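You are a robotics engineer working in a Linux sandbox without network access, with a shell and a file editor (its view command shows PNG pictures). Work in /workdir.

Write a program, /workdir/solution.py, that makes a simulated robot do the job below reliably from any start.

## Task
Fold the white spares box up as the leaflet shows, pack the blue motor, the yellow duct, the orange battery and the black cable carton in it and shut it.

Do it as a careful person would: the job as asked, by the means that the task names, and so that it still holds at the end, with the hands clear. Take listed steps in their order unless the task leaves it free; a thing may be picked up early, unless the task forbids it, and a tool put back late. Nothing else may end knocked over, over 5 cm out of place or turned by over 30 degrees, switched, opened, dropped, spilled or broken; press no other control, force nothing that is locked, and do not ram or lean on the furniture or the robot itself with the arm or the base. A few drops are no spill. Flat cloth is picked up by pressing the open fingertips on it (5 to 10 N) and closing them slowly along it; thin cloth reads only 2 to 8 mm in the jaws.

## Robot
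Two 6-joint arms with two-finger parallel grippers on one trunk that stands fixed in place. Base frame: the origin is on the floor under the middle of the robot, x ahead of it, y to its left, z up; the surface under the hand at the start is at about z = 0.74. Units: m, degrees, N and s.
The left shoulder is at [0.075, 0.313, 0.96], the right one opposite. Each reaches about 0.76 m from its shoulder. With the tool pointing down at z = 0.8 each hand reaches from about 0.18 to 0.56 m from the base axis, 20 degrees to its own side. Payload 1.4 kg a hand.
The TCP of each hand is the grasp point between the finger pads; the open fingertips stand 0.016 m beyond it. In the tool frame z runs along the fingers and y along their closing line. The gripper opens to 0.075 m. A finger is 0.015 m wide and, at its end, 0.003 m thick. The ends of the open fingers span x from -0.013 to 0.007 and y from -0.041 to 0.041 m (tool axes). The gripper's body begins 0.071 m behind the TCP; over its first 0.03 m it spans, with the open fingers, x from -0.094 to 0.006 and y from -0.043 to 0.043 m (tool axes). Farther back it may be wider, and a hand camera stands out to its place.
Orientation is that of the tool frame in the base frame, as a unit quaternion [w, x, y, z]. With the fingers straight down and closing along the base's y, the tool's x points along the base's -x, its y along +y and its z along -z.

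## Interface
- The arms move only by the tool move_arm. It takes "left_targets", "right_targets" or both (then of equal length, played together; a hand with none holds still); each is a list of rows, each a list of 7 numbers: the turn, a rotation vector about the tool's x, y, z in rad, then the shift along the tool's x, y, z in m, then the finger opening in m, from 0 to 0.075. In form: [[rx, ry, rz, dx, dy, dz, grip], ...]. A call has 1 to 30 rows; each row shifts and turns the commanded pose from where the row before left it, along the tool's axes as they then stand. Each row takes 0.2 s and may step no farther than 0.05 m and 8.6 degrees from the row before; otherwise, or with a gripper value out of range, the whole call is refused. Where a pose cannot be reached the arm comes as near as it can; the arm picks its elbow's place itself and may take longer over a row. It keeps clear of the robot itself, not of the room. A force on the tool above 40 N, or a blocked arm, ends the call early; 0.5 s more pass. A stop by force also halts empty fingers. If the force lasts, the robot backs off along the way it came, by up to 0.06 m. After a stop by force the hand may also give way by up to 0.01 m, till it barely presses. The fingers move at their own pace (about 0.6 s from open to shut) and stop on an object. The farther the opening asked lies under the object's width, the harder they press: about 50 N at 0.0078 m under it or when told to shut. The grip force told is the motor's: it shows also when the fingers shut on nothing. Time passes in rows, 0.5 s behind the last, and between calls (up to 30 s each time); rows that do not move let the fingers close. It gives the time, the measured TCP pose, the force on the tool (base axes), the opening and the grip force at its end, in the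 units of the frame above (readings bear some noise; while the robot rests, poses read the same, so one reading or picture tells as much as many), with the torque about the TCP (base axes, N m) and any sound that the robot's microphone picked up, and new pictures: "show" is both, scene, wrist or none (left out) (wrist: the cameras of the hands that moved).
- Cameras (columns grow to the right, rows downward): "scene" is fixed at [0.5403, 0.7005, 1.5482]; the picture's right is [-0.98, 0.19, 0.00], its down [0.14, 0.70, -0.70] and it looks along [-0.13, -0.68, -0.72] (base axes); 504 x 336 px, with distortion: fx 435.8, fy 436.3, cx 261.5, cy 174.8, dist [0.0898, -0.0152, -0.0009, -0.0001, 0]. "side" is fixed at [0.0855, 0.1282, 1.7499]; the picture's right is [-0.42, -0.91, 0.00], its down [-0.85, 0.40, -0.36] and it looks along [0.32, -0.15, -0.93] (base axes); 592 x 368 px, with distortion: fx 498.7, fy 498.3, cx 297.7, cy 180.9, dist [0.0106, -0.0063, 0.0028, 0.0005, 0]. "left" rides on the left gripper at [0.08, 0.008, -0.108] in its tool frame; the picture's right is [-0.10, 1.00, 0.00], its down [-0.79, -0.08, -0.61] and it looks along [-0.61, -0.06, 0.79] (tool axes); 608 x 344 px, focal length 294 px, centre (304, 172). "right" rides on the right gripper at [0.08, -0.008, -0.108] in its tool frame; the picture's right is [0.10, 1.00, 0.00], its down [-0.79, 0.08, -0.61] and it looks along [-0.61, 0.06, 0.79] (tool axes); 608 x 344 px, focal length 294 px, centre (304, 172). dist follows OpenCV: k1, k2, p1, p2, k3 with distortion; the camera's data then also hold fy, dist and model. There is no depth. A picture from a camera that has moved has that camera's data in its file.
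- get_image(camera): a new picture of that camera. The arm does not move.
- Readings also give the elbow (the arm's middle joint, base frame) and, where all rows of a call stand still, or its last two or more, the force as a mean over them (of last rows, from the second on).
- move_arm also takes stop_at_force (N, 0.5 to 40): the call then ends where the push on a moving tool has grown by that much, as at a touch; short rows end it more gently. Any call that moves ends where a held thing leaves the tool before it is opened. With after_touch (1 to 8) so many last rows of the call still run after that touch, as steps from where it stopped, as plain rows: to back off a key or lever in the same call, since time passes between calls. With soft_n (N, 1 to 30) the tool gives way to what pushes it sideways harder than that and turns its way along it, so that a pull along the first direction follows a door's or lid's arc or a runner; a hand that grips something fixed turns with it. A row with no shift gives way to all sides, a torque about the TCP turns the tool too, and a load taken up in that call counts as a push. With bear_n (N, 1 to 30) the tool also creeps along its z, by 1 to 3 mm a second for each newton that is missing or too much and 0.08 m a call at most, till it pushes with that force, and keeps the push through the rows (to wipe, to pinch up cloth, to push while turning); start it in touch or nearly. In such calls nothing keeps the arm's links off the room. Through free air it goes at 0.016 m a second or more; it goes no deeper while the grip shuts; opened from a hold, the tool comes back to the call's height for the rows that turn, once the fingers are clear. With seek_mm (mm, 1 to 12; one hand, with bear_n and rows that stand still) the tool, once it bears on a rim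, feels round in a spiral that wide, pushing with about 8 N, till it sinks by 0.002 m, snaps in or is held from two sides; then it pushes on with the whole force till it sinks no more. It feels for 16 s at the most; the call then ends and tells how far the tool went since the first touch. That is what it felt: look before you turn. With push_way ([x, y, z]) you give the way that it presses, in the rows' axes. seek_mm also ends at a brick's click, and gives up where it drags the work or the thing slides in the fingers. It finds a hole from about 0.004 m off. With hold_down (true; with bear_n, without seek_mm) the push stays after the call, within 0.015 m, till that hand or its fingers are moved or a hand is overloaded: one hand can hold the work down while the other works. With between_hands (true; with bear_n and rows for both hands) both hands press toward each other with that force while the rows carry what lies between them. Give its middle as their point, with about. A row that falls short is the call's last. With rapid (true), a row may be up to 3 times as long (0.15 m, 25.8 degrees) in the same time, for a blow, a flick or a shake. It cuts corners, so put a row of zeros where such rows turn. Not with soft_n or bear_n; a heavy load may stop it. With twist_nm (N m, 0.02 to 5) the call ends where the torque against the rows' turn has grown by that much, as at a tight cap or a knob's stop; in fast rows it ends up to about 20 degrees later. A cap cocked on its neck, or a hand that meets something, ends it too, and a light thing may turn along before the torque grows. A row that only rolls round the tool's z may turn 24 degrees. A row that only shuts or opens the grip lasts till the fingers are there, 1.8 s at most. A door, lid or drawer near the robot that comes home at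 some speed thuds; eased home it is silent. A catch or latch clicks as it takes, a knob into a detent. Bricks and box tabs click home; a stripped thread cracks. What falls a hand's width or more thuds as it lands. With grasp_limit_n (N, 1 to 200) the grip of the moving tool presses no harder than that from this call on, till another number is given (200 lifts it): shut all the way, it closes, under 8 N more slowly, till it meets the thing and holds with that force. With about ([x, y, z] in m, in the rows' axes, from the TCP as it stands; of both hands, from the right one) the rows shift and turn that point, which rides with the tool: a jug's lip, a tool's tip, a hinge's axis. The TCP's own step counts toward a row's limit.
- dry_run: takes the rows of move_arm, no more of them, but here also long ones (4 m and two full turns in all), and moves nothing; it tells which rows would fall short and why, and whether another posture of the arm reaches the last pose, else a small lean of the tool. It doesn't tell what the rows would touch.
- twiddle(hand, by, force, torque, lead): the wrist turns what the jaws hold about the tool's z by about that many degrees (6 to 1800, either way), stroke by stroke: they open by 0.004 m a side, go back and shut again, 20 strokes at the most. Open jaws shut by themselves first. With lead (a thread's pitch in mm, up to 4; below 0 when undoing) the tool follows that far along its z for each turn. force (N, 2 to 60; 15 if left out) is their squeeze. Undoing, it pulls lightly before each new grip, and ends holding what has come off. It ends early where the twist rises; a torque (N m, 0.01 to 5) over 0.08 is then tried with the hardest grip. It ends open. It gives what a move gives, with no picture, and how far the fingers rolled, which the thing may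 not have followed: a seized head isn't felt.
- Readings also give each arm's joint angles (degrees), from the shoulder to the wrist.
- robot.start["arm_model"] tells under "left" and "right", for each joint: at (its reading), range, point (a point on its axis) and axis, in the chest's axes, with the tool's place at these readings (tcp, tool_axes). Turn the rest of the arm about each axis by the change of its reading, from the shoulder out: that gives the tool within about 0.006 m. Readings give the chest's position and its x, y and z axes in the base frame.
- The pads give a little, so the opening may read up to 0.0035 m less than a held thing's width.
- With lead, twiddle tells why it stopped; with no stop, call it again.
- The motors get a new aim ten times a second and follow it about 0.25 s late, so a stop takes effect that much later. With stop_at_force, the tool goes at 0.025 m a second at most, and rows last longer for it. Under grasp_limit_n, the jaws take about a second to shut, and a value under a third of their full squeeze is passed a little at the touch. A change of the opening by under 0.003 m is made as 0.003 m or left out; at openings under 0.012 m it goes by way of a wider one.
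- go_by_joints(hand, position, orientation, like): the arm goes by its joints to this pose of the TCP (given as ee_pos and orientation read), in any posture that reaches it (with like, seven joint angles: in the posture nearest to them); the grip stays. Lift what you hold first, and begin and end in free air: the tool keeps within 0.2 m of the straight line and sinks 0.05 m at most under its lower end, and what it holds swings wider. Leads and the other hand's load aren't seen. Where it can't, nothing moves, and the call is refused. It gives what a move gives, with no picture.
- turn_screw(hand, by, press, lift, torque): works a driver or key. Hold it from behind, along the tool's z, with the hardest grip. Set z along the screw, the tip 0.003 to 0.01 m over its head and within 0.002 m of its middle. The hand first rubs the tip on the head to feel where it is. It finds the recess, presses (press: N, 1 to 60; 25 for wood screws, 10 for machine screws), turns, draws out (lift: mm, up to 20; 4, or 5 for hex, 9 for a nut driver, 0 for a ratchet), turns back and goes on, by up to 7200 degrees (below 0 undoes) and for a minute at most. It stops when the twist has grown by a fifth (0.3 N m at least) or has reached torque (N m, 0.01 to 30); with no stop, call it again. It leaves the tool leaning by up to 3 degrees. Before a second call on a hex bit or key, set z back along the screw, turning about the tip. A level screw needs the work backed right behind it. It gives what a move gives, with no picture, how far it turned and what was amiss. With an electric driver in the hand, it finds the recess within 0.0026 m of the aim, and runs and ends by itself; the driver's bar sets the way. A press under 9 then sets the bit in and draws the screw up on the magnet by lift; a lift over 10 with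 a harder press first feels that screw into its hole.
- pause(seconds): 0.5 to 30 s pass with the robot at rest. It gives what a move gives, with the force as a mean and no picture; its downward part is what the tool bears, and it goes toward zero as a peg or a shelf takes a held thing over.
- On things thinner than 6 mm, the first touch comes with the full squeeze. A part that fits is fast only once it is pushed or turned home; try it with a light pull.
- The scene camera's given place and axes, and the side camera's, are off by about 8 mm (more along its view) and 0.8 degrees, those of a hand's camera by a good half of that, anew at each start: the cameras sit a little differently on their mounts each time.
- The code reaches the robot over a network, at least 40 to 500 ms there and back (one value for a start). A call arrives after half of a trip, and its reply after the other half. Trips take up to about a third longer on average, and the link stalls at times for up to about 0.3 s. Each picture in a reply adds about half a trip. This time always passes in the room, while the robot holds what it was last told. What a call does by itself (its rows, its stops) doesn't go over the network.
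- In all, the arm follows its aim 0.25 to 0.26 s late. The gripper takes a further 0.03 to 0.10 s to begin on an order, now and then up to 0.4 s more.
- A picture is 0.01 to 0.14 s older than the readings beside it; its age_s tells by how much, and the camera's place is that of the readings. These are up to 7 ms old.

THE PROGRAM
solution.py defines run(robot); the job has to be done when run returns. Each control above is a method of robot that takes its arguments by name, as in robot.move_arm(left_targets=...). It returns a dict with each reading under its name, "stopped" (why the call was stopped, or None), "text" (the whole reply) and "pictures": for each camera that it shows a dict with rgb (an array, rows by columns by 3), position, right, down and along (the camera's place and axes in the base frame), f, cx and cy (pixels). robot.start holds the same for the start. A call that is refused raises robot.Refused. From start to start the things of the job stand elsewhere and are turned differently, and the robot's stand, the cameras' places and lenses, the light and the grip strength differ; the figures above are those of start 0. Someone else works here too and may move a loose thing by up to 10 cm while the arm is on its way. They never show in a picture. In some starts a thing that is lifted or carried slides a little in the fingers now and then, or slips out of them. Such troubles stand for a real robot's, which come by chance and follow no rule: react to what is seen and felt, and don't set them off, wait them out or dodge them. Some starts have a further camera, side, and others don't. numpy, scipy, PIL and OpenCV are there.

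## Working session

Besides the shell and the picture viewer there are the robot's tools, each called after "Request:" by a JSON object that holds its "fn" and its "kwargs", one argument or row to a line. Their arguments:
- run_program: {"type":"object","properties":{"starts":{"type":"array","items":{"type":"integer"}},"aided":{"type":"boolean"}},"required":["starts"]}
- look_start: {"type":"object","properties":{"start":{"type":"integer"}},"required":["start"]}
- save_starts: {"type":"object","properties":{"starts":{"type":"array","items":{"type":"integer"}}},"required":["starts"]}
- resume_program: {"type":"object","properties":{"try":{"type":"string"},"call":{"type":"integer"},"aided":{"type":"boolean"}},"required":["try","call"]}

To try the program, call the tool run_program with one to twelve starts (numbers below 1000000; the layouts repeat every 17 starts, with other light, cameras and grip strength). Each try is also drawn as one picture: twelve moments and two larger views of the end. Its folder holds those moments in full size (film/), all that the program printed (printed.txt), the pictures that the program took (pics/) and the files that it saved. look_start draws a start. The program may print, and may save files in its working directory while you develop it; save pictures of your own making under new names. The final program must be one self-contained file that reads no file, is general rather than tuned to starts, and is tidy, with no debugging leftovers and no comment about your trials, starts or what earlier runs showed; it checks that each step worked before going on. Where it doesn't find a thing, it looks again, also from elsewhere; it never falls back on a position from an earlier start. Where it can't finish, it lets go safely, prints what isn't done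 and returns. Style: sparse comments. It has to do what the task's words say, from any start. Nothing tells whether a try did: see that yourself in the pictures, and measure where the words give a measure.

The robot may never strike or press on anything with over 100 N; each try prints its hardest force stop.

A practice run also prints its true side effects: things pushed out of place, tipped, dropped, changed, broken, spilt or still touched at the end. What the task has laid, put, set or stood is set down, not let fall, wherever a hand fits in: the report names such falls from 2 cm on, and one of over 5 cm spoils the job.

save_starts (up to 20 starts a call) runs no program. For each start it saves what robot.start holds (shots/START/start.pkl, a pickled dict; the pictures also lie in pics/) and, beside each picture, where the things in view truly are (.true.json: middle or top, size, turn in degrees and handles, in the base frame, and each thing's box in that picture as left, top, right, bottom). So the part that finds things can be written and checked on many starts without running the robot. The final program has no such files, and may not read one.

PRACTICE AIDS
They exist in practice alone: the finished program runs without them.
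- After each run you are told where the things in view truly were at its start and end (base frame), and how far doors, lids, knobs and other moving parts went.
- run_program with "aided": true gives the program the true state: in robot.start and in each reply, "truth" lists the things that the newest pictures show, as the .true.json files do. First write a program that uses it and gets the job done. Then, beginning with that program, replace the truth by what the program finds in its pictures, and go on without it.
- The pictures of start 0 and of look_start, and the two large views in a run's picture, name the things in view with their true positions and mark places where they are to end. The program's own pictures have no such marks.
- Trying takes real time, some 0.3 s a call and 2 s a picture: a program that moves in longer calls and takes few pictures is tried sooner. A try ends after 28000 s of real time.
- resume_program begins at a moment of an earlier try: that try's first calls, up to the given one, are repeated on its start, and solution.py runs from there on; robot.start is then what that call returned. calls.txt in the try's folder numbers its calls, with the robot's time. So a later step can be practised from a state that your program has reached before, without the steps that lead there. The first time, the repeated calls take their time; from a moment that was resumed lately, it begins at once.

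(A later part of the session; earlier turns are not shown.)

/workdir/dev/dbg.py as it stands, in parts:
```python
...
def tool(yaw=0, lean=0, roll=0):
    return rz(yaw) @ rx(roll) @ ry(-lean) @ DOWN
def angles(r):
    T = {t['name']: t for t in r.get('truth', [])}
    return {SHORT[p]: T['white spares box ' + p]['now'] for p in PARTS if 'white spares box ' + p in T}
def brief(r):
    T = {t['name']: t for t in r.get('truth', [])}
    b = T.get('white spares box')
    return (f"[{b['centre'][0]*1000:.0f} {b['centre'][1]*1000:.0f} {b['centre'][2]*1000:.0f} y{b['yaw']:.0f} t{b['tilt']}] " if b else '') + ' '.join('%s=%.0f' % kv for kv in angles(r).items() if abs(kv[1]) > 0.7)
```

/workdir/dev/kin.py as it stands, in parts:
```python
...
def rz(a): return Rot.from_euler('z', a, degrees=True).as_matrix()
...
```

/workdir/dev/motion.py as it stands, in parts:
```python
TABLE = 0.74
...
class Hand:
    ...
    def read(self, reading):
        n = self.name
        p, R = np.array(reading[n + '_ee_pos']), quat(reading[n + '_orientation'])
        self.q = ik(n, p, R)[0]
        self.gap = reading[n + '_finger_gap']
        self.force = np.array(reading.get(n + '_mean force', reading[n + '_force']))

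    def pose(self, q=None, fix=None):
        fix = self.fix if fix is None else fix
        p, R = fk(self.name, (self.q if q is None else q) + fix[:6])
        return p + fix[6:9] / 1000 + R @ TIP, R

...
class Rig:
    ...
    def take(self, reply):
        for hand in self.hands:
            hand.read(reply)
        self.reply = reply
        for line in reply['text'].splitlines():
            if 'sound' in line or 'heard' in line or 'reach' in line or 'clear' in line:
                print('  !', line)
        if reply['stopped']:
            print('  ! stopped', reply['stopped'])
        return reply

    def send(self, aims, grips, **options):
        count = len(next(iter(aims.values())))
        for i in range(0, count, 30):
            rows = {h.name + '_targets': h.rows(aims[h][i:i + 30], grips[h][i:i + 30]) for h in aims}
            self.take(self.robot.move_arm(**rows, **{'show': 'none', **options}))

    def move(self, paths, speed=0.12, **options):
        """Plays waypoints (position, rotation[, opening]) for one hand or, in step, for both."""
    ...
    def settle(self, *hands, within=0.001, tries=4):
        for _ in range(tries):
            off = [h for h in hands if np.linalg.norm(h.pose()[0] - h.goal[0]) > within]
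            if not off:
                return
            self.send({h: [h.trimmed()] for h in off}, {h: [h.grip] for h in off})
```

```bash
cd /workdir && cat dev/t4.py dev/t5.py dev/fit0.py; cat shots/13/pics/*.true.json | head -150
```

```text
def run(robot):
    rig=Rig(robot);L,R=rig.left,rig.right
    L.fix[:9]=[-0.6,-0.1,0.3,-1.8,0,0.8,-7.9,-3.6,3.1]
    R.fix[:9]=[0.6,0.4,0,-4.1,1,0.4,-15.2,-3.3,3.0]
    for h in rig.hands: h.goal=h.pose()
    B=rz(-98);O=np.array([0.365,0.034,TABLE])
    W=lambda x,y,z:O+B@np.array([x,y,z])/1000
    def loc(h,pt=(0,0,0)):
        p,M=h.pose();return B.T@(p+M@np.array(pt)/1000-O)*1000
    TL=tool(-8,0,-25)
    pad=np.array([0,-37.5,0])
    rig.move({L:[(W(-40,0,60),TL,0),(W(-40,0,10),TL,0)]})
    rig.move({L:[(W(-40,0,-5),TL,0),(W(-30,0,-35),TL,0)]},speed=0.05);print(loc(L),L.force)
    for roll,depth in ((20,45),(20,60)):
        TR=tool(-8,0,roll)
        P=lambda x,y,z:(W(x,y,z)-TR@pad/1000,TR,0.075)
        rig.move({R:[P(150,0,40),P(150,0,10)]});rig.settle(R)
        rig.move({R:[P(150,0,-4),P(135,0,-4),P(143-depth,0,0)]},speed=0.03);print('roll',roll,'depth',depth,loc(R,pad),R.force,L.force,brief(rig.reply))
        for z in range(4,40,3):
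            rig.move({R:[P(143-depth,0,z)]},speed=0.03);print(z,loc(R,pad),R.force,brief(rig.reply))
            if loc(R,pad)[0]<120: break
        if angles(rig.reply)['RS']>20: break
        rig.move({R:[P(100,0,25),P(150,0,25)]},speed=0.06)
    for x in (110,120,130,140,150):
        rig.move({R:[P(x,0,20)]},speed=0.06);print(x,loc(R,pad),R.force,brief(rig.reply))
    rig.take(robot.pause(seconds=10));print(brief(rig.reply))
    rig.move({R:[P(150,0,25)]},speed=0.06,show='wrist');print(brief(rig.reply))
def run(robot):
    rig=Rig(robot);L,R=rig.left,rig.right
    L.fix[:9]=[-0.6,-0.1,0.3,-1.8,0,0.8,-7.9,-3.6,3.1]
    R.fix[:9]=[0.6,0.4,0,-4.1,1,0.4,-15.2,-3.3,3.0]
    for h in rig.hands: h.goal=h.pose()
    rng=np.random.default_rng(0);log=[]
    rig.move({L:[([0.3,0.3,0.9],tool(0),0)],R:[([0.3,-0.26,0.9],tool(0),0)]})
    for k,(yaw,lean,roll) in enumerate([(0,0,0),(0,20,20),(30,-20,-20),(-40,25,0),(60,0,25)]):
        P={L:np.array([0.35,0.33,TABLE]),R:np.array([0.45-0.03*k,-0.27,TABLE])}
        M={L:tool(-yaw,lean,-roll),R:tool(yaw,lean,roll)}
        rig.move({h:[(P[h]+[0,0,0.05],M[h]),(P[h],M[h])] for h in P})
        for i in range(9):
            rig.move({h:[(P[h]+[*rng.uniform(-0.012,0.012,2),-rng.uniform(0.008,0.028)],M[h])] for h in P},speed=0.06)
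            rig.take(robot.pause(seconds=0.5))
            for h in P: log.append((h.name,h.q,h.aim,h.force,rig.reply[h.name+'_torque'],h.pose()[0]))
        rig.move({h:[(P[h]+[0,0,0.05],M[h])] for h in P})
        pickle.dump(log,open('log.pkl','wb'))
    for M,z in ((tool(0),0.75),(tool(0),0.70),(tool(0),0.78),(tool(0),0.82),(tool(90),0.75),(tool(90,0,0),0.80),(tool(90,20,0),0.75),(tool(0,20),0.75),(tool(0,-20),0.75)):
        rig.move({R:[([0.35,-0.1,0.85],M)]})
        p0,R0=fk('right',R.aim);q=M.T@(np.array([0.35,-0.1,z])-R.goal[0])
        r=robot.dry_run(right_targets=[[0,0,0,*q,0]]+[[0,0,0,*(M.T@[-0.008,0,0]),0]]*29)
        print(z,M[:,0],M[:,2],p0*1000,r['text'][:200].replace('\n',' '))

import sys; sys.path.insert(0,'dev')
from kin import *
import pickle,cv2
from scipy.ndimage import map_coordinates
from scipy.optimize import least_squares
np.set_printoptions(precision=1,suppress=True,linewidth=200)
HALF=np.array([(0,240.5),(80,240.5),(91.5,208.3),(97,208.3),(97,202),(130,188),(130,142),(119.5,123),(110,112.5),(103,108),(97,106.5),(97,100.2),(102,100.2),(102,56),(105,56),(105,103),(130.5,103),(141,83),(141,56),(143,56),(143,-56),(141,-56),(141,-90),(131,-109),(104.5,-109),(104.5,-56),(103,-56),(103,-100),(98.5,-100),(98,-107),(96,-146),(73,-146),(71,-149.5),(40.5,-149.5),(38.5,-146),(0,-146)])
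SLOT=np.array([(37,-51),(37,-55.5),(75,-55.5),(75,-51),(37,-51)])
def samples(step=3):
    P=[];N=[];ID=[]
    for sx in (1,-1):
      k=0
      for poly in (HALF,SLOT):
        for a,b in zip(poly[:-1],poly[1:]):
            k+=1
            L=np.linalg.norm(b-a);n=int((L-3)/step)
            if n<1: continue
            t=(b-a)/L
            for u in np.linspace(2,L-2,n):
                p=a+t*u;P.append([sx*p[0],p[1],0]);N.append([-sx*t[1],t[0],0]);ID.append(k)
    return np.array(P)/1000,np.array(N),np.array(ID)
P0,N0,ID=samples()
def cam(c): return np.array(c['position']),np.array([c['right'],c['down'],c['along']]).T
def proj(c,p,R,P):
    d=(P-p)@R;z=np.maximum(d[:,2],1e-3)
    return np.stack([c['f']*d[:,0]/z+c['cx']-.5,c['f']*d[:,1]/z+c['cy']-.5],1)
def fit(c,box,yaw,draw=None):
    p0,R0=cam(c);B=rz(yaw);P=P0@B.T+[box[0],box[1],0.74];N=N0@B.T
    P[:,2]+=np.where(np.einsum('ij,ij->i',N,p0-P)>0,0,0.003)
    g=c['rgb'].min(2).astype(np.float32);w=np.percentile(g,95)
    x=np.zeros(6)
    def pose(x): return p0+x[:3],rotm(x[3:])@R0
    for rad in (45,30,20,12,8,4,3,3):
        uv=proj(c,*pose(x),P);n=proj(c,*pose(x),P+N*1e-3)-uv;T=np.cross(N,[0,0,1.]);t=proj(c,*pose(x),P+T*1e-3)-uv
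        t/=np.linalg.norm(t,axis=1)[:,None]+1e-9;n=n-t*(n*t).sum(1)[:,None];sc=np.linalg.norm(n,axis=1);n/=sc[:,None]+1e-9
        s=np.arange(-rad-2,rad+2.01,0.25);Q=uv[:,None]+n[:,None]*s[None,:,None]
        v=map_coordinates(g,[Q[...,1],Q[...,0]],order=1,cval=np.nan)
        a,b=v[:,:-16],v[:,16:]
        d=(v[:,4:-12]-v[:,12:-4]);good=(a>0.7*w)&(b<0.7*w)&((b>0.33*w)|(ID[:,None]>len(HALF)-1))
        d=np.where(good,d,0);d=np.nan_to_num(d)*(1-0.5*np.abs(s[8:-8])/(rad+8));k=d.argmax(1);ok=d.max(1)>0.1*w
        if rad>8: ok&=(ID<len(HALF))&~np.isin(ID,[13,15,25,27])
        off=s[8:-8][k]
        if rad<=4:
            wd=np.clip(d-0.5*d.max(1)[:,None],0,None);off=(wd*s[8:-8]).sum(1)/(wd.sum(1)+1e-9)
        tgt=uv+n*off[:,None]
        f=lambda x:np.r_[((proj(c,*pose(x),P[ok])-tgt[ok])*n[ok]).sum(1),x[:3]/0.02*rad/4,x[3:]/0.2]
        r=least_squares(f,x,loss='cauchy',f_scale=rad/6,x_scale=0.01);x=r.x
    res=r.fun[:-6]
    if draw:
        I=cv2.resize(c['rgb'][...,::-1],None,fx=2,fy=2)
        for u,o in zip(proj(c,*pose(x),P),ok): cv2.circle(I,(int(u[0]*2+1),int(u[1]*2+1)),1,(0,255,0) if o else (0,0,255),-1)
        cv2.imwrite(draw,I)
    return pose(x),ok.sum(),np.median(abs(res)),ID[ok],res/sc[ok]
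if __name__=='__main__':
  out=[];RES={}
  for s in (13,14):
    D=pickle.load(open(f'runs/004_start{s}/log.pkl','rb'))
    b=[t for t in D['start']['truth'] if t['name']=='white spares box'][0]
    for i,l in enumerate(D['log']):
        h=l['h'];r=l['r']
        if h not in r.get('pictures',{}): continue
        c=r['pictures'][h]
        (p,R),n,e,ids,res=fit(c,b['centre'],b['yaw'],f'v/f_{s}_{i}.png')
        p0,R0=cam(c);tp=np.array(r[h+'_ee_pos']);tR=quat(r[h+'_orientation'])
        dR=R@R0.T;tcp=p+dR@(tp-p0)
        print(s,h,i,n,'%.2f'%e,'dTCP',(tcp-tp)*1000,'rot base',np.degrees(rotvec(dR)),'tool',np.degrees(tR.T@rotvec(dR)),np.array(r[h+'_joint angles'])[[0,1,3,4,5,6]].round())
        out.append(dict(s=s,h=h,p=p,R=R,p0=p0,R0=R0,n=n,e=e,q=r[h+'_joint angles'],qs=l['qs']))
        if n>150 and e<0.6:
            for k in set(ids): RES.setdefault(k,[]).append(np.median(res[ids==k]))
  pickle.dump(out,open('v/cal.pkl','wb'))
  print({int(k):(round(float(-np.median(v)),1),len(v)) for k,v in sorted(RES.items())})
{"time_s": 0.0, "things": [{"name": "white spares box", "centre": [0.365, 0.034, 0.741], "size": [0.203, 0.118, 0.003], "yaw": -98.0, "tilt": 0, "foot_top_z": [0.74, 0.743], "box": [22, 10, 247, 131]}, {"name": "blue motor", "centre": [0.445, 0.357, 0.754], "size": [0.05, 0.05, 0.028], "yaw": -2.0, "tilt": 0, "foot_top_z": [0.74, 0.768], "box": [415, 102, 469, 151]}, {"name": "white spares box inside", "top": [0.367, 0.034, 0.743], "size": [0.176, 0.081], "yaw": -98.0}, {"name": "yellow duct", "centre": [0.388, 0.245, 0.753], "size": [0.052, 0.052, 0.026], "yaw": -75.0, "tilt": 0, "foot_top_z": [0.74, 0.766], "box": [320, 58, 368, 112]}, {"name": "orange battery", "centre": [0.396, -0.182, 0.75], "size": [0.068, 0.02, 0.02], "yaw": -99.0, "tilt": 0, "foot_top_z":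 [0.74, 0.76], "box": [0, 112, 16, 134]}, {"name": "black cable carton", "centre": [0.605, -0.148, 0.749], "size": [0.068, 0.028, 0.018], "yaw": 174.0, "tilt": 0, "foot_top_z": [0.74, 0.758], "box": [78, 215, 118, 251]}, {"name": "white spares box right side", "centre": [0.347, -0.087, 0.741], "moves": "turns", "axis": [-0.99, 0.15, 0.0], "pivot": [0.35, -0.067, 0.741], "now": 0.0, "shut_open": [90.0, 0.0], "box": [0, 12, 74, 119]}, {"name": "white spares box right front ear", "centre": [0.267, -0.075, 0.741], "handles": [[0.248, -0.068, 0.741]], "moves": "turns", "axis": [0.15, 0.99, 0.0], "pivot": [0.292, -0.08, 0.741], "now": -0.0, "shut_open": [90.0, 0.0], "box": [0, 0, 21, 14]}, {"name": "white spares box left front ear", "centre": [0.302, 0.166, 0.741], "handles": [[0.282, 0.161, 0.741]], "moves": "turns", "axis": [0.15, 0.99, 0.0], "pivot": [0.328, 0.163, 0.741], "now": -0.0, "shut_open": [90.0, 0.0], "box": [241, 0, 280, 32]}, {"name": "white spares box left side", "centre": [0.383, 0.155, 0.741], "moves": "turns", "axis": [0.99, -0.15, 0.0], "pivot": [0.38, 0.134, 0.741], "now": 0.0, "shut_open": [90.0, 0.0], "box": [240, 28, 282, 131]}, {"name": "white spares box right back ear", "centre": [0.426, -0.098, 0.741], "handles": [[0.443, -0.097, 0.741]], "moves": "turns", "axis": [-0.15, -0.99, 0.0], "pivot": [0.402, -0.096, 0.741], "now": 0.0, "shut_open": [90.0, 0.0], "box": [40, 117, 89, 152]}, {"name": "white spares box front wall", "centre": [0.286, 0.045, 0.741], "moves": "turns", "axis": [0.15, 0.99, 0.0], "pivot": [0.307, 0.042, 0.741], "now": -0.0, "shut_open": [90.0, 0.0], "box": [15, 0, 241, 26]}, {"name": "white spares box left back ear", "centre": [0.461, 0.143, 0.741], "handles": [[0.477, 0.132, 0.741]], "moves": "turns", "axis": [-0.15, -0.99, 0.0], "pivot":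 [0.438, 0.147, 0.741], "now": 0.0, "shut_open": [90.0, 0.0], "box": [249, 128, 279, 161]}, {"name": "white spares box wall top", "centre": [0.263, 0.049, 0.741], "moves": "turns", "axis": [0.15, 0.99, 0.0], "pivot": [0.266, 0.048, 0.741], "now": -0.0, "shut_open": [90.0, 0.0]}, {"name": "white spares box inner wall", "centre": [0.239, 0.052, 0.741], "handles": [[0.227, 0.054, 0.741]], "moves": "turns", "axis": [0.15, 0.99, 0.0], "pivot": [0.259, 0.049, 0.741], "now": -0.0, "shut_open": [90.0, 0.0]}, {"name": "white spares box back wall", "centre": [0.444, 0.022, 0.741], "moves": "turns", "axis": [-0.15, -0.99, 0.0], "pivot": [0.424, 0.025, 0.741], "now": -0.0, "shut_open": [90.0, 0.0], "box": [76, 121, 249, 158]}]}{"time_s": 0.0, "things": [{"name": "white spares box", "centre": [0.365, 0.034, 0.741], "size": [0.203, 0.118, 0.003], "yaw": -98.0, "tilt": 0, "foot_top_z": [0.74, 0.743], "box": [300, 15, 507, 150]}, {"name": "blue motor", "centre": [0.445, 0.357, 0.754], "size": [0.05, 0.05, 0.028], "yaw": -2.0, "tilt": 0, "foot_top_z": [0.74, 0.768], "box": [581, 152, 608, 192]}, {"name": "white spares box inside", "top": [0.367, 0.034, 0.743], "size": [0.176, 0.081], "yaw": -98.0}, {"name": "yellow duct", "centre": [0.388, 0.245, 0.753], "size": [0.052, 0.052, 0.026], "yaw": -75.0, "tilt": 0, "foot_top_z": [0.74, 0.766], "box": [530, 105, 589, 150]}, {"name": "orange battery", "centre": [0.396, -0.182, 0.75], "size": [0.068, 0.02, 0.02], "yaw": -99.0, "tilt": 0, "foot_top_z": [0.74, 0.76], "box": [178, 87, 241, 120]}, {"name": "black cable carton", "centre": [0.605, -0.148, 0.749], "size": [0.068, 0.028, 0.018], "yaw": 174.0, "tilt": 0, "foot_top_z": [0.74, 0.758], "box": [235, 202, 257, 238]}, {"name": "white spares box right side", "centre": [0.347, -0.087, 0.741], "moves":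 "turns", "axis": [-0.99, 0.15, 0.0], "pivot": [0.35, -0.067, 0.741], "now": 0.0, "shut_open": [90.0, 0.0], "box": [269, 6, 328, 116]}, {"name": "white spares box right front ear", "centre": [0.267, -0.075, 0.741], "handles": [[0.248, -0.068, 0.741]], "moves": "turns", "axis": [0.15, 0.99, 0.0], "pivot": [0.292, -0.08, 0.741], "now": -0.0, "shut_open": [90.0, 0.0], "box": [290, 0, 330, 18]}, {"name": "white spares box left front ear", "centre": [0.302, 0.166, 0.741], "handles": [[0.282, 0.161, 0.741]], "moves": "turns", "axis": [0.15, 0.99, 0.0], "pivot": [0.328, 0.163, 0.741], "now": -0.0, "shut_open": [90.0, 0.0], "box": [508, 17, 566, 76]}, {"name": "white spares box left side", "centre": [0.383, 0.155, 0.741], "moves": "turns", "axis": [0.99, -0.15, 0.0], "pivot": [0.38, 0.134, 0.741], "now": 0.0, "shut_open": [90.0, 0.0], "box": [449, 67, 537, 154]}, {"name": "white spares box right back ear", "centre": [0.426, -0.098, 0.741], "handles": [[0.443, -0.097, 0.741]], "moves": "turns", "axis": [-0.15, -0.99, 0.0], "pivot": [0.402, -0.096, 0.741], "now": 0.0, "shut_open": [90.0, 0.0], "box": [267, 109, 299, 146]}, {"name": "white spares box front wall", "centre": [0.286, 0.045, 0.741], "moves": "turns", "axis": [0.15, 0.99, 0.0], "pivot": [0.307, 0.042, 0.741], "now": -0.0, "shut_open": [90.0, 0.0], "box": [329, 0, 537, 65]}, {"name": "white spares box left back ear", "centre": [0.461, 0.143, 0.741], "handles": [[0.477, 0.132, 0.741]], "moves": "turns", "axis": [-0.15, -0.99, 0.0], "pivot": [0.438, 0.147, 0.741], "now": 0.0, "shut_open": [90.0, 0.0], "box": [432, 148, 474, 178]}, {"name": "white spares box wall top", "centre": [0.263, 0.049, 0.741], "moves": "turns", "axis": [0.15, 0.99, 0.0], "pivot": [0.266, 0.048, 0.741], "now": -0.0, "shut_open": [90.0, 0.0], "box": [454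, 0, 537, 24]}, {"name": "white spares box inner wall", "centre": [0.239, 0.052, 0.741], "handles": [[0.227, 0.054, 0.741]], "moves": "turns", "axis": [0.15, 0.99, 0.0], "pivot": [0.259, 0.049, 0.741], "now": -0.0, "shut_open": [90.0, 0.0], "box": [484, 0, 549, 18]}, {"name": "white spares box back wall", "centre": [0.444, 0.022, 0.741], "moves": "turns", "axis": [-0.15, -0.99, 0.0], "pivot": [0.424, 0.025, 0.741], "now": -0.0, "shut_open": [90.0, 0.0], "box": [294, 118, 447, 173]}]}{"time_s": 0.0, "things": [{"name": "white spares box", "centre": [0.365, 0.034, 0.741], "size": [0.203, 0.118, 0.003], "yaw": -98.0, "tilt": 0, "foot_top_z": [0.74, 0.743], "box": [213, 174, 273, 229]}, {"name": "blue motor", "centre": [0.445, 0.357, 0.754], "size": [0.05, 0.05, 0.028], "yaw": -2.0, "tilt": 0, "foot_top_z": [0.74, 0.768], "box": [218, 123, 232, 138]}, {"name": "white spares box inside", "top": [0.367, 0.034, 0.743], "size": [0.176, 0.081], "yaw": -98.0}, {"name": "yellow duct", "centre": [0.388, 0.245, 0.753], "size": [0.052, 0.052, 0.026], "yaw": -75.0, "tilt": 0, "foot_top_z": [0.74, 0.766], "box": [213, 145, 230, 161]}, {"name": "orange battery", "centre": [0.396, -0.182, 0.75], "size": [0.068, 0.02, 0.02], "yaw": -99.0, "tilt": 0, "foot_top_z": [0.74, 0.76], "box": [280, 234, 296, 260]}, {"name": "black cable carton", "centre": [0.605, -0.148, 0.749], "size": [0.068, 0.028, 0.018], "yaw": 174.0, "tilt": 0, "foot_top_z": [0.74, 0.758], "box": [338, 206, 368, 222]}, {"name": "white spares box right side", "centre": [0.347, -0.087, 0.741], "moves": "turns", "axis": [-0.99, 0.15, 0.0], "pivot": [0.35, -0.067, 0.741], "now": 0.0, "shut_open": [90.0, 0.0], "box": [230, 220, 277, 240]}, {"name": "white spares box right front ear", "centre": [0.267, -0.075, 0.741], "handles": [[0.248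, -0.068, 0.741]], "moves": "turns", "axis": [0.15, 0.99, 0.0], "pivot": [0.292, -0.08, 0.741], "now": -0.0, "shut_open": [90.0, 0.0], "box": [209, 229, 233, 242]}, {"name": "white spares box left front ear", "centre": [0.302, 0.166, 0.741], "handles": [[0.282, 0.161, 0.741]], "moves": "turns", "axis": [0.15, 0.99, 0.0], "pivot": [0.328, 0.163, 0.741], "now": -0.0, "shut_open": [90.0, 0.0], "box": [194, 171, 213, 182]}, {"name": "white spares box left side", "centre": [0.383, 0.155, 0.741], "moves": "turns", "axis": [0.99, -0.15, 0.0], "pivot": [0.38, 0.134, 0.741], "now": 0.0, "shut_open": [90.0, 0.0], "box": [212, 166, 242, 180]}, {"name": "white spares box right back ear", "centre": [0.426, -0.098, 0.741], "handles": [[0.443, -0.097, 0.741]], "moves": "turns", "axis": [-0.15, -0.99, 0.0], "pivot": [0.402, -0.096, 0.741], "now": 0.0, "shut_open": [90.0, 0.0], "box": [272, 216, 293, 230]}, {"name": "white spares box front wall", "centre": [0.286, 0.045, 0.741], "moves": "turns", "axis": [0.15, 0.99, 0.0], "pivot": [0.307, 0.042, 0.741], "now": -0.0, "shut_open": [90.0, 0.0], "box": [198, 180, 228, 232]}, {"name": "white spares box left back ear", "centre": [0.461, 0.143, 0.741], "handles": [[0.477, 0.132, 0.741]], "moves": "turns", "axis": [-0.15, -0.99, 0.0], "pivot": [0.438, 0.147, 0.741], "now": 0.0, "shut_open": [90.0, 0.0], "box": [255, 165, 267, 172]}, {"name": "white spares box wall top", "centre": [0.263, 0.049, 0.741], "moves": "turns", "axis": [0.15, 0.99, 0.0], "pivot": [0.266, 0.048, 0.741], "now": -0.0, "shut_open": [90.0, 0.0], "box": [196, 183, 212, 232]}, {"name": "white spares box inner wall", "centre": [0.239, 0.052, 0.741], "handles": [[0.227, 0.054, 0.741]], "moves": "turns", "axis": [0.15, 0.99, 0.0], "pivot": [0.259, 0.049, 0.741], "now": -0.0, "shut_open":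 [90.0, 0.0], "box": [182, 183, 210, 234]}, {"name": "white spares box back wall", "centre": [0.444, 0.022, 0.741], "moves": "turns", "axis": [-0.15, -0.99, 0.0], "pivot": [0.424, 0.025, 0.741], "now": -0.0, "shut_open": [90.0, 0.0], "box": [253, 171, 288, 220]}]}{"time_s": 0.0, "things": [{"name": "white spares box", "centre": [0.365, 0.034, 0.741], "size": [0.203, 0.118, 0.003], "yaw": -98.0, "tilt": 0, "foot_top_z": [0.74, 0.743], "box": [268, 191, 351, 246]}, {"name": "blue motor", "centre": [0.445, 0.357, 0.754], "size": [0.05, 0.05, 0.028], "yaw": -2.0, "tilt": 0, "foot_top_z": [0.74, 0.768]}, {"name": "white spares box inside", "top": [0.367, 0.034, 0.743], "size": [0.176, 0.081], "yaw": -98.0}, {"name": "yellow duct", "centre": [0.388, 0.245, 0.753], "size": [0.052, 0.052, 0.026], "yaw": -75.0, "tilt": 0, "foot_top_z": [0.74, 0.766], "box": [225, 196, 242, 216]}, {"name": "orange battery", "centre": [0.396, -0.182, 0.75], "size": [0.068, 0.02, 0.02], "yaw": -99.0, "tilt": 0, "foot_top_z": [0.74, 0.76], "box": [389, 205, 404, 215]}, {"name": "black cable carton", "centre": [0.605, -0.148, 0.749], "size": [0.068, 0.028, 0.018], "yaw": 174.0, "tilt": 0, "foot_top_z": [0.74, 0.758], "box": [372, 126, 383, 139]}, {"name": "white spares box right side", "centre": [0.347, -0.087, 0.741], "moves": "turns", "axis": [-0.99, 0.15, 0.0], "pivot": [0.35, -0.067, 0.741], "now": 0.0, "shut_open": [90.0, 0.0], "box": [344, 205, 366, 248]}, {"name": "white spares box right front ear", "centre": [0.267, -0.075, 0.741], "handles": [[0.248, -0.068, 0.741]], "moves": "turns", "axis": [0.15, 0.99, 0.0], "pivot": [0.292, -0.08, 0.741], "now": -0.0, "shut_open": [90.0, 0.0], "box": [343, 245, 359, 266]}, {"name": "white spares box left front ear", "centre": [0.302, 0.166, 0.741], "handles":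 [[0.282, 0.161, 0.741]], "moves": "turns", "axis": [0.15, 0.99, 0.0], "pivot": [0.328, 0.163, 0.741], "now": -0.0, "shut_open": [90.0, 0.0], "box": [251, 228, 267, 249]}, {"name": "white spares box left side", "centre": [0.383, 0.155, 0.741], "moves": "turns", "axis": [0.99, -0.15, 0.0], "pivot": [0.38, 0.134, 0.741], "now": 0.0, "shut_open": [90.0, 0.0], "box": [253, 189, 277, 231]}, {"name": "white spares box right back ear", "centre": [0.426, -0.098, 0.741], "handles": [[0.443, -0.097, 0.741]], "moves": "turns", "axis": [-0.15, -0.99, 0.0], "pivot": [0.402, -0.096, 0.741], "now": 0.0, "shut_open": [90.0, 0.0]}, {"name": "white spares box front wall", "centre": [0.286, 0.045, 0.741], "moves": "turns", "axis": [0.15, 0.99, 0.0], "pivot": [0.307, 0.042, 0.741], "now": -0.0, "shut_open": [90.0, 0.0], "box": [264, 231, 344, 262]}, {"name": "white spares box left back ear", "centre": [0.461, 0.143, 0.741], "handles": [[0.477, 0.132, 0.741]], "moves": "turns", "axis": [-0.15, -0.99, 0.0], "pivot": [0.438, 0.147, 0.741], "now": 0.0, "shut_open": [90.0, 0.0], "box": [263, 174, 280, 191]}, {"name": "white spares box wall top", "centre": [0.263, 0.049, 0.741], "moves": "turns", "axis": [0.15, 0.99, 0.0], "pivot": [0.266, 0.048, 0.741], "now": -0.0, "shut_open": [90.0, 0.0], "box": [265, 247, 340, 263]}, {"name": "white spares box inner wall", "centre": [0.239, 0.052, 0.741], "handles": [[0.227, 0.054, 0.741]], "moves": "turns", "axis": [0.15, 0.99, 0.0], "pivot": [0.259, 0.049, 0.741], "now": -0.0, "shut_open": [90.0, 0.0], "box": [263, 249, 340, 278]}, {"name": "white spares box back wall", "centre": [0.444, 0.022, 0.741], "moves": "turns", "axis": [-0.15, -0.99, 0.0], "pivot": [0.424, 0.025, 0.741], "now": -0.0, "shut_open": [90.0, 0.0], "box": [277, 177, 349, 204]}]}
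```

View /workdir/v/s0_scene.png

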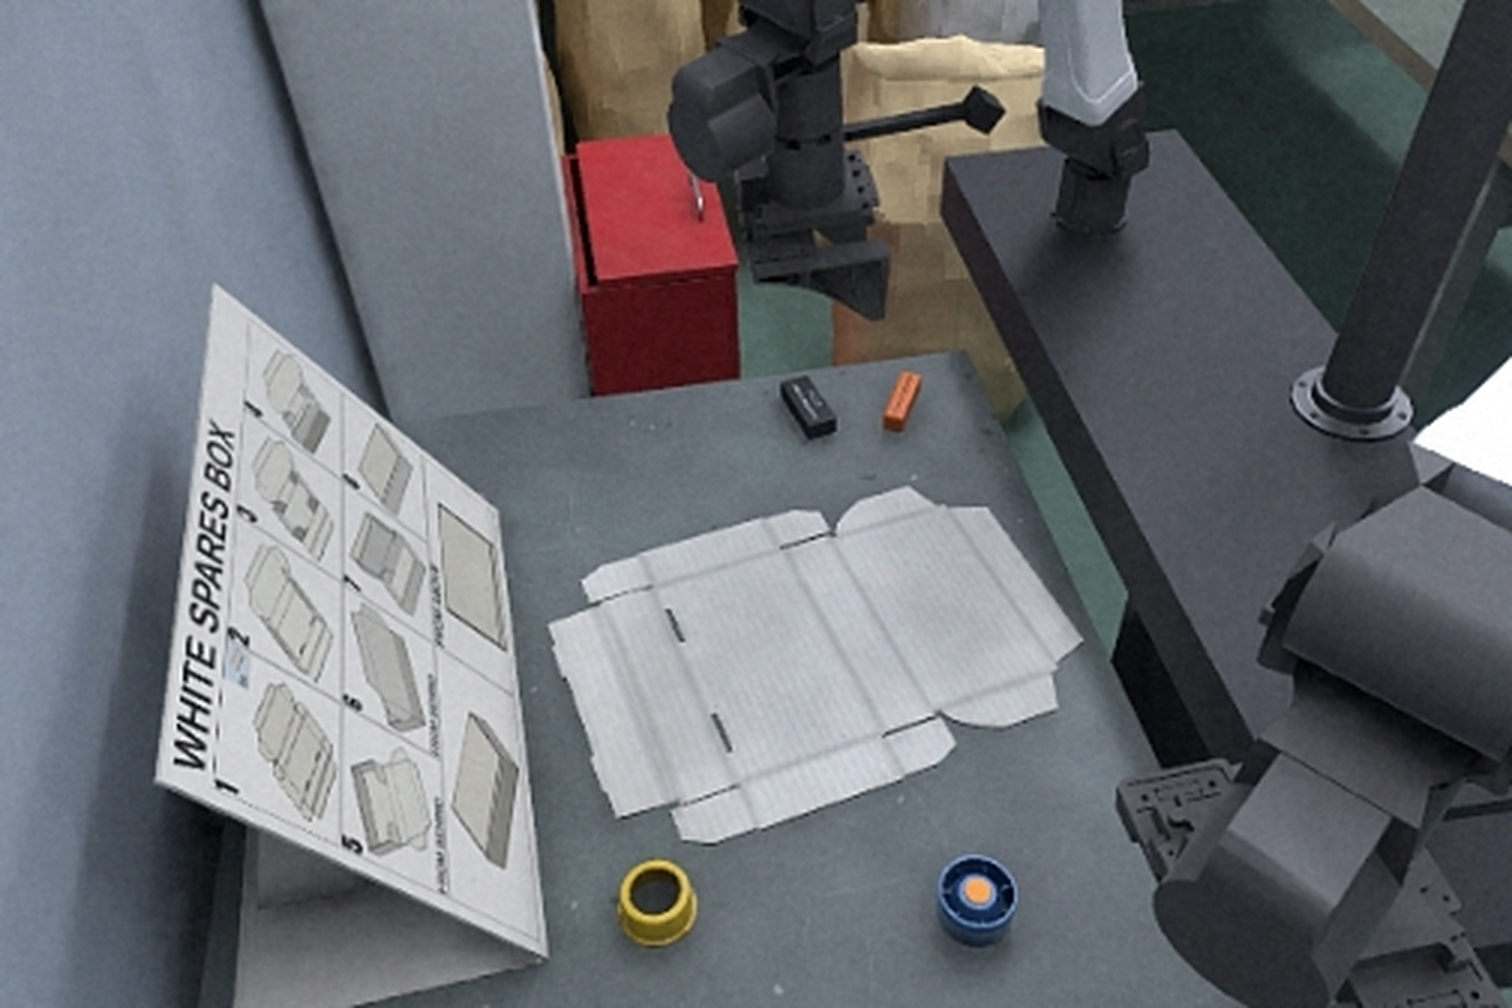

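```bash
cd /workdir && ls pics start0/pics runs/002_start0 runs/002_start0/pics runs/003_start0/pics | head -80; cat runs/008_start13/printed.txt | head -80
```

```text
pics:

runs/002_start0:
calls.txt
film
film.png
pics
printed.txt
solution.py

runs/002_start0/pics:
000_left.json
000_left.png
000_right.json
000_right.png
000_scene.json
000_scene.png
000_side.json
000_side.png
001_right.json
001_right.png
002_right.json
002_right.png
003_right.json
003_right.png
004_right.json
004_right.png
006_right.json
006_right.png
007_right.json
007_right.png
008_right.json
008_right.png

runs/003_start0/pics:
000_left.json
000_left.png
000_right.json
000_right.png
000_scene.json
000_scene.png
000_side.json
000_side.png
002_right.json
002_right.png
003_right.json
003_right.png
005_right.json
005_right.png
006_right.json
006_right.png
007_right.json
007_right.png
008_right.json
008_right.png

start0/pics:
000_left.json
000_left.png
000_right.json
000_right.png
000_scene.json
000_scene.png
000_side.json
000_side.png
[-27.7   2.9   3.4] [ 1.4  7.9 20. ]
roll 20 depth 45 [117.8  -1.8   2.8] [-3.8 -4.3  5.2] [-0.7  6.6 20.1] [369 20 741 y-98 t0] 
4 [102.2   0.4   5.2] [ 3.   1.2 -2. ] [369 20 741 y-98 t0] 
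roll 20 depth 60 [109.2  -1.3   2.4] [-3.2 -7.1  6.9] [-0.2  7.8 20.4] [369 19 741 y-98 t0] 
4 [88.8 -0.5  5.3] [ 1.6  1.1 -1. ] [369 19 741 y-98 t0] 
110 [112.3  -0.1  18.6] [-3.5 -2.6  0.9] [369 19 741 y-98 t0] 
120 [121.2  -0.4  18.4] [ 5.   3.4 -2.1] [369 19 741 y-98 t0] 
130 [131.4  -0.8  19.7] [ 4.1  3.2 -1.8] [369 19 741 y-98 t0] 
140 [141.   -0.2  18.7] [ 3.8  2.5 -0.8] [369 19 741 y-98 t0] 
150 [150.6   0.5  18.9] [ 3.3  1.3 -1.5] [369 19 741 y-98 t0] 
[369 18 741 y-98 t0] 
[369 18 741 y-98 t0] 
```

```bash
cd /workdir && cat runs/007_start13/printed.txt | cut -c1-150 | head -70; head -8 runs/007_start13/calls.txt | cut -c1-250; cat runs/010_start13/printed.txt | cut -c1-220 | head -20
```

```text
roll 15 depth 20 [146.7  -3.5  -0.8] r: err [ -6.2 -22.4   0.4] F [-3.2 -6.5  6.1] gap 75.0 box [0.365, 0.034, 0.741] yaw -98.0 tilt 0 LS=0 RS=0 LF=0 
2 [140.2  -3.4  -0.3] [-1.5 -2.9 -1.5]  0 LS=0 RS=0 LF=0 RF
6 [140.1  -3.4   0. ] [ 0.3 -2.1 -1.7]  0 LS=0 RS=0 LF=0 RF
10 [139.9  -3.5   0.5] [ 0.4 -1.8 -2.7]  0 LS=0 RS=1 LF=0 RF
20 [128.9  -1.6  12.4] [ 0.4 -0.6 -1.1]  0 LS=0 RS=1 LF=0 RF
box [0.365, 0.034, 0.741] yaw -98.0 tilt 0 LS=0 RS=1 LF=0 RF=-0 LB=0 RB=0 FW=0 WT=-0 IW=-0 BW=0
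roll 15 depth 35 [139.6  -3.5  -0.7] r: err [ -7.4 -30.   -0.9] F [-4.  -8.3  6. ] gap 75.0 box [0.365, 0.034, 0.741] yaw -98.0 tilt 0 LS=0 RS=1 LF=0 
2 [139.1  -3.3  -0.4] [-2.8 -7.5  0.4]  0 LS=0 RS=1 LF=0 RF
6 [139.1  -3.1  -0.2] [-0.4 -6.1 -1.3]  0 LS=0 RS=1 LF=0 RF
10 [139.1  -2.9  -0.2] [-0.4 -5.2 -1.8]  0 LS=0 RS=1 LF=0 RF
20 [138.9  -3.    3.3] [ 0.7 -5.6 -4.6]  0 LS=0 RS=6 LF=0 RF
30 [112.7  -1.   19.6] [ 0.4  0.1 -1.8]  0 LS=0 RS=0 LF=0 RF
box [0.365, 0.034, 0.741] yaw -98.0 tilt 0 LS=0 RS=0 LF=0 RF=-0 LB=0 RB=0 FW=0 WT=-0 IW=-0 BW=0
roll 35 depth 25 [140.2   1.4   0.3] r: err [ -0.2 -21.2   2.6] F [ -5.  -12.1  12.8] gap 75.0 box [0.365, 0.034, 0.741] yaw -98.0 tilt 0 LS=0 RS=0 LF
2 [140.1   1.6   0.8] [ -1.2 -10.1   4.4]  0 LS=0 RS=-0 LF=0 R
6 [140.1   1.7   0.8] [-0.9 -8.9  2.1]  0 LS=0 RS=-0 LF=0 R
10 [140.2   1.7   0.9] [ 0.1 -7.4  0.5]  0 LS=0 RS=-0 LF=0 R
20 [140.2   1.7   1.5] [-0.5 -6.4 -1.9]  0 LS=0 RS=1 LF=0 RF
30 [121.   -1.5  18. ] [ 0.1 -0.8 -0.8]  0 LS=0 RS=1 LF=0 RF
box [0.365, 0.034, 0.741] yaw -98.0 tilt 0 LS=0 RS=1 LF=0 RF=-0 LB=0 RB=0 FW=0 WT=-0 IW=-0 BW=0
roll 50 depth 25 [136.8   7.2   1. ] r: err [  6.3 -19.3   4.4] F [ -6.3 -17.1  14.7] gap 75.0 box [0.367, 0.037, 0.741] yaw -98.0 tilt 0 LS=0 RS=0 LF
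2 [136.8   7.4   1.2] [ -1.7 -12.9   5.7]  0 LS=0 RS=0 LF=0 RF
6 [136.8   7.4   1.3] [ -1.5 -11.3   4.6]  0 LS=0 RS=0 LF=0 RF
10 [137.1   7.2   1.6] [-0.9 -8.3  0.5]  0 LS=0 RS=0 LF=0 RF
20 [136.9   2.9   1.6] [ 0.5 -7.1 -0.9]  0 LS=0 RS=0 LF=0 RF
30 [119.3  -2.3  15.2] [ 0.3 -1.1 -2.1]  0 LS=0 RS=0 LF=0 RF
box [0.368, 0.037, 0.741] yaw -98.0 tilt 0 LS=0 RS=0 LF=0 RF=-0 LB=0 RB=0 FW=0 WT=0 IW=0 BW=0
roll 3 depth 25 [130.2  -1.8   1.8] r: err [ -3.5 -11.7   4.2] F [ 0.1 -1.   4.3] gap 75.0 box [0.368, 0.037, 0.741] yaw -98.0 tilt 0 LS=0 RS=0 LF=0 R
2 [124.1   0.2   2.6] [ 3.6  1.5 -1.1]  0 LS=0 RS=0 LF=0 RF
box [0.368, 0.037, 0.741] yaw -98.0 tilt 0 LS=0 RS=0 LF=0 RF=-0 LB=0 RB=0 FW=0 WT=0 IW=0 BW=0
1 2.8 s move_arm
2 4.3 s move_arm
3 6.8 s move_arm
4 7.7 s move_arm
5 8.5 s move_arm
6 9.4 s move_arm
7 10.3 s move_arm
8 12.6 s move_arm
  ! stopped stopped in row 11 (left hand): the force on the tool passed its limit at 40 N (the readings are from after the stop); the commanded pose is now the measured one
  ! stopped stopped in row 2 (left hand): the force on the tool passed its limit at 40 N (the readings are from after the stop); the commanded pose is now the measured one
  ! stopped stopped in row 3 (right hand): the force on the tool passed its limit at 40 N (the readings are from after the stop); the commanded pose is now the measured one
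0.75 [-1.  0.  0.] [ 0.  0. -1.] [ 348.5 -104.9  866.4] right hand would fall short: row 24, 25, 26, 27, 28, 29, 30 (row 24: the arm would meet the robot's body; short by 0.005 m and 0.0 degrees; no clear posture reaches
0.7 [-1.  0.  0.] [ 0.  0. -1.] [ 348.5 -104.9  866.4] right hand would fall short: row 24, 25, 26, 27, 28, 29, 30 (row 24: the arm would meet the robot's body; short by 0.007 m and 0.0 degrees; no clear posture reaches 
0.78 [-1.  0.  0.] [ 0.  0. -1.] [ 348.5 -104.9  866.4] right hand would fall short: row 25, 26, 27, 28, 29, 30 (row 25: the arm would meet the robot's body; short by 0.01 m and 0.0 degrees; no clear posture reaches the 
0.82 [-1.  0.  0.] [ 0.  0. -1.] [ 348.5 -104.9  866.4] every row is in reach
0.75 [-0. -1.  0.] [ 0.  0. -1.] [ 352.6 -110.4  869.9] right hand would fall short: row 24, 25, 26, 27, 28, 29, 30 (row 24: the arm would meet the robot's body; short by 0.006 m and 0.0 degrees; no clear posture reaches
0.8 [-0. -1.  0.] [ 0.  0. -1.] [ 352.6 -110.4  869.9] right hand would fall short: row 26, 27, 28, 29, 30 (row 26: the arm would meet the robot's body; short by 0.008 m and 0.0 degrees; no clear posture reaches the last
0.75 [-0.  -0.9 -0.3] [ 0.   0.3 -0.9] [ 351.6 -114.7  865. ] right hand would fall short: row 23, 24, 25, 26, 27, 28, 29, 30 (row 23: the arm would meet the robot's body; short by 0.003 m and 0.0 degrees; no clear postu
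0.75 [-0.9  0.  -0.3] [ 0.3  0.  -0.9] [ 343.8 -106.3  859.1] right hand would fall short: row 22, 23, 24, 25, 26, 27, 28, 29, 30 (row 22: the arm would meet the robot's body; short by 0.004 m and 0.0 degrees; no clear p
  ! right hand out of reach, approached as far as the arm can: row 7 (row 7: joint 4 at its end (1 is at the shoulder); short by 0.004 m and 5.0 degrees)
0.75 [-0.9  0.   0.3] [-0.3  0.  -0.9] [ 357.7 -104.2  871.6] right hand would fall short: row 26, 27, 28, 29, 30 (row 26: the arm would meet the robot's body; short by 0.004 m and 0.0 degrees; no clear posture reaches t
```

```bash
cd /workdir && python3 - <<'EOF'
s=open('dev/motion.py').read()
s=s.replace("""        if reply['stopped']:
            print('  ! stopped', reply['stopped'])
        return reply""","""        if reply['stopped']:
            print('  ! stopped', reply['stopped'])
            for hand in self.hands:
                hand.aim = hand.q.copy()
        LOG.append({h.name: (h.q, h.aim.copy(), h.force, reply[h.name + '_torque'], h.gap) for h in self.hands} | {'text': reply['text'], 'truth': reply.get('truth')})
        return reply""")
s=s.replace("""            self.take(self.robot.move_arm(**rows, **{'show': 'none', **options}))
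""","""            if self.take(self.robot.move_arm(**rows, **{'show': 'none', **options}))['stopped']:
                return
""")
open('dev/motion.py','w').write(s)
EOF
cat >> dev/dbg.py <<'EOF'

LOG = []
def run(robot):
    try:
        main(robot)
    finally:
        pickle.dump(LOG, open('log.pkl', 'wb'))
def harness(robot):
    rig=Rig(robot);L,R=rig.left,rig.right
    L.fix[:9]=[-0.6,-0.1,0.3,-1.8,0,0.8,-7.9,-3.6,3.1]
    R.fix[:9]=[0.6,0.4,0,-4.1,1,0.4,-15.2,-3.3,3.0]
    for h in rig.hands: h.goal=h.pose()
    B=rz(-98);O=np.array([0.365,0.034,TABLE])
    W=lambda x,y,z:O+B@np.array([x,y,z])/1000
    def loc(h,pt=(0,0,0)):
        p,M=h.pose();return B.T@(p+M@np.array(pt)/1000-O)*1000
    return rig,L,R,W,loc
EOF
cat > dev/t6.py <<'EOF'
def main(robot):
    rig,L,R,W,loc=harness(robot)
    TL=tool(-8,0,0)
    pad=np.array([0,-37.5,0])
    rig.move({L:[(W(-116,0,60),TL,0),(W(-116,0,10),TL,0)]});rig.settle(L)
    for z in (-5,-15,-25,-32):
        rig.move({L:[(W(-116,0,z),TL,0)]},speed=0.05);print(loc(L),L.force,brief(rig.reply))
    TR=tool(-8,0,10)
    P=lambda x,y,z:(W(x,y,z)-TR@pad/1000,TR,0.075)
    rig.move({R:[P(150,0,40),P(150,0,10)]});rig.settle(R)
    depth=25
    rig.move({R:[P(150,0,-4),P(135,0,-4),P(143-depth,0,-3)]},speed=0.03);print(loc(R,pad),R.force,L.force,brief(rig.reply))
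    arc=lambda a,d:P(-101.5+(244.5-d)*np.cos(np.radians(a)),0,(244.5-d)*np.sin(np.radians(a)))
    for a in (1,2,3,4,6,8,10,13,16,20,25,30,35,40,45,50):
        rig.move({R:[arc(a,depth)]},speed=0.04);print(a,loc(R,pad),R.force,L.force,brief(rig.reply))
        if a>8 and angles(rig.reply)['LS']<1: break
    rig.take(robot.pause(seconds=2));print(brief(rig.reply))
    rig.move({R:[arc(a,-15)]},speed=0.04,show='both');print(a,loc(R,pad),R.force,L.force,brief(rig.reply))
    for i in range(3):
        rig.take(robot.pause(seconds=5));print(brief(rig.reply))
    rig.move({R:[P(170,0,150)]})
    rig.move({L:[(W(-116,0,0),TL,0),(W(-116,0,10),TL,0),(W(-100,0,60),TL,0)]},speed=0.04);print(brief(rig.reply))
    for i in range(3):
        rig.take(robot.pause(seconds=10));print(brief(rig.reply))
EOF
cat > mk.sh <<'EOF'
#!/bin/bash
cat dev/kin.py dev/motion.py dev/dbg.py "$@" > solution.py
EOF
chmod +x mk.sh; ./mk.sh dev/t6.py
```

```text
(no output)
```

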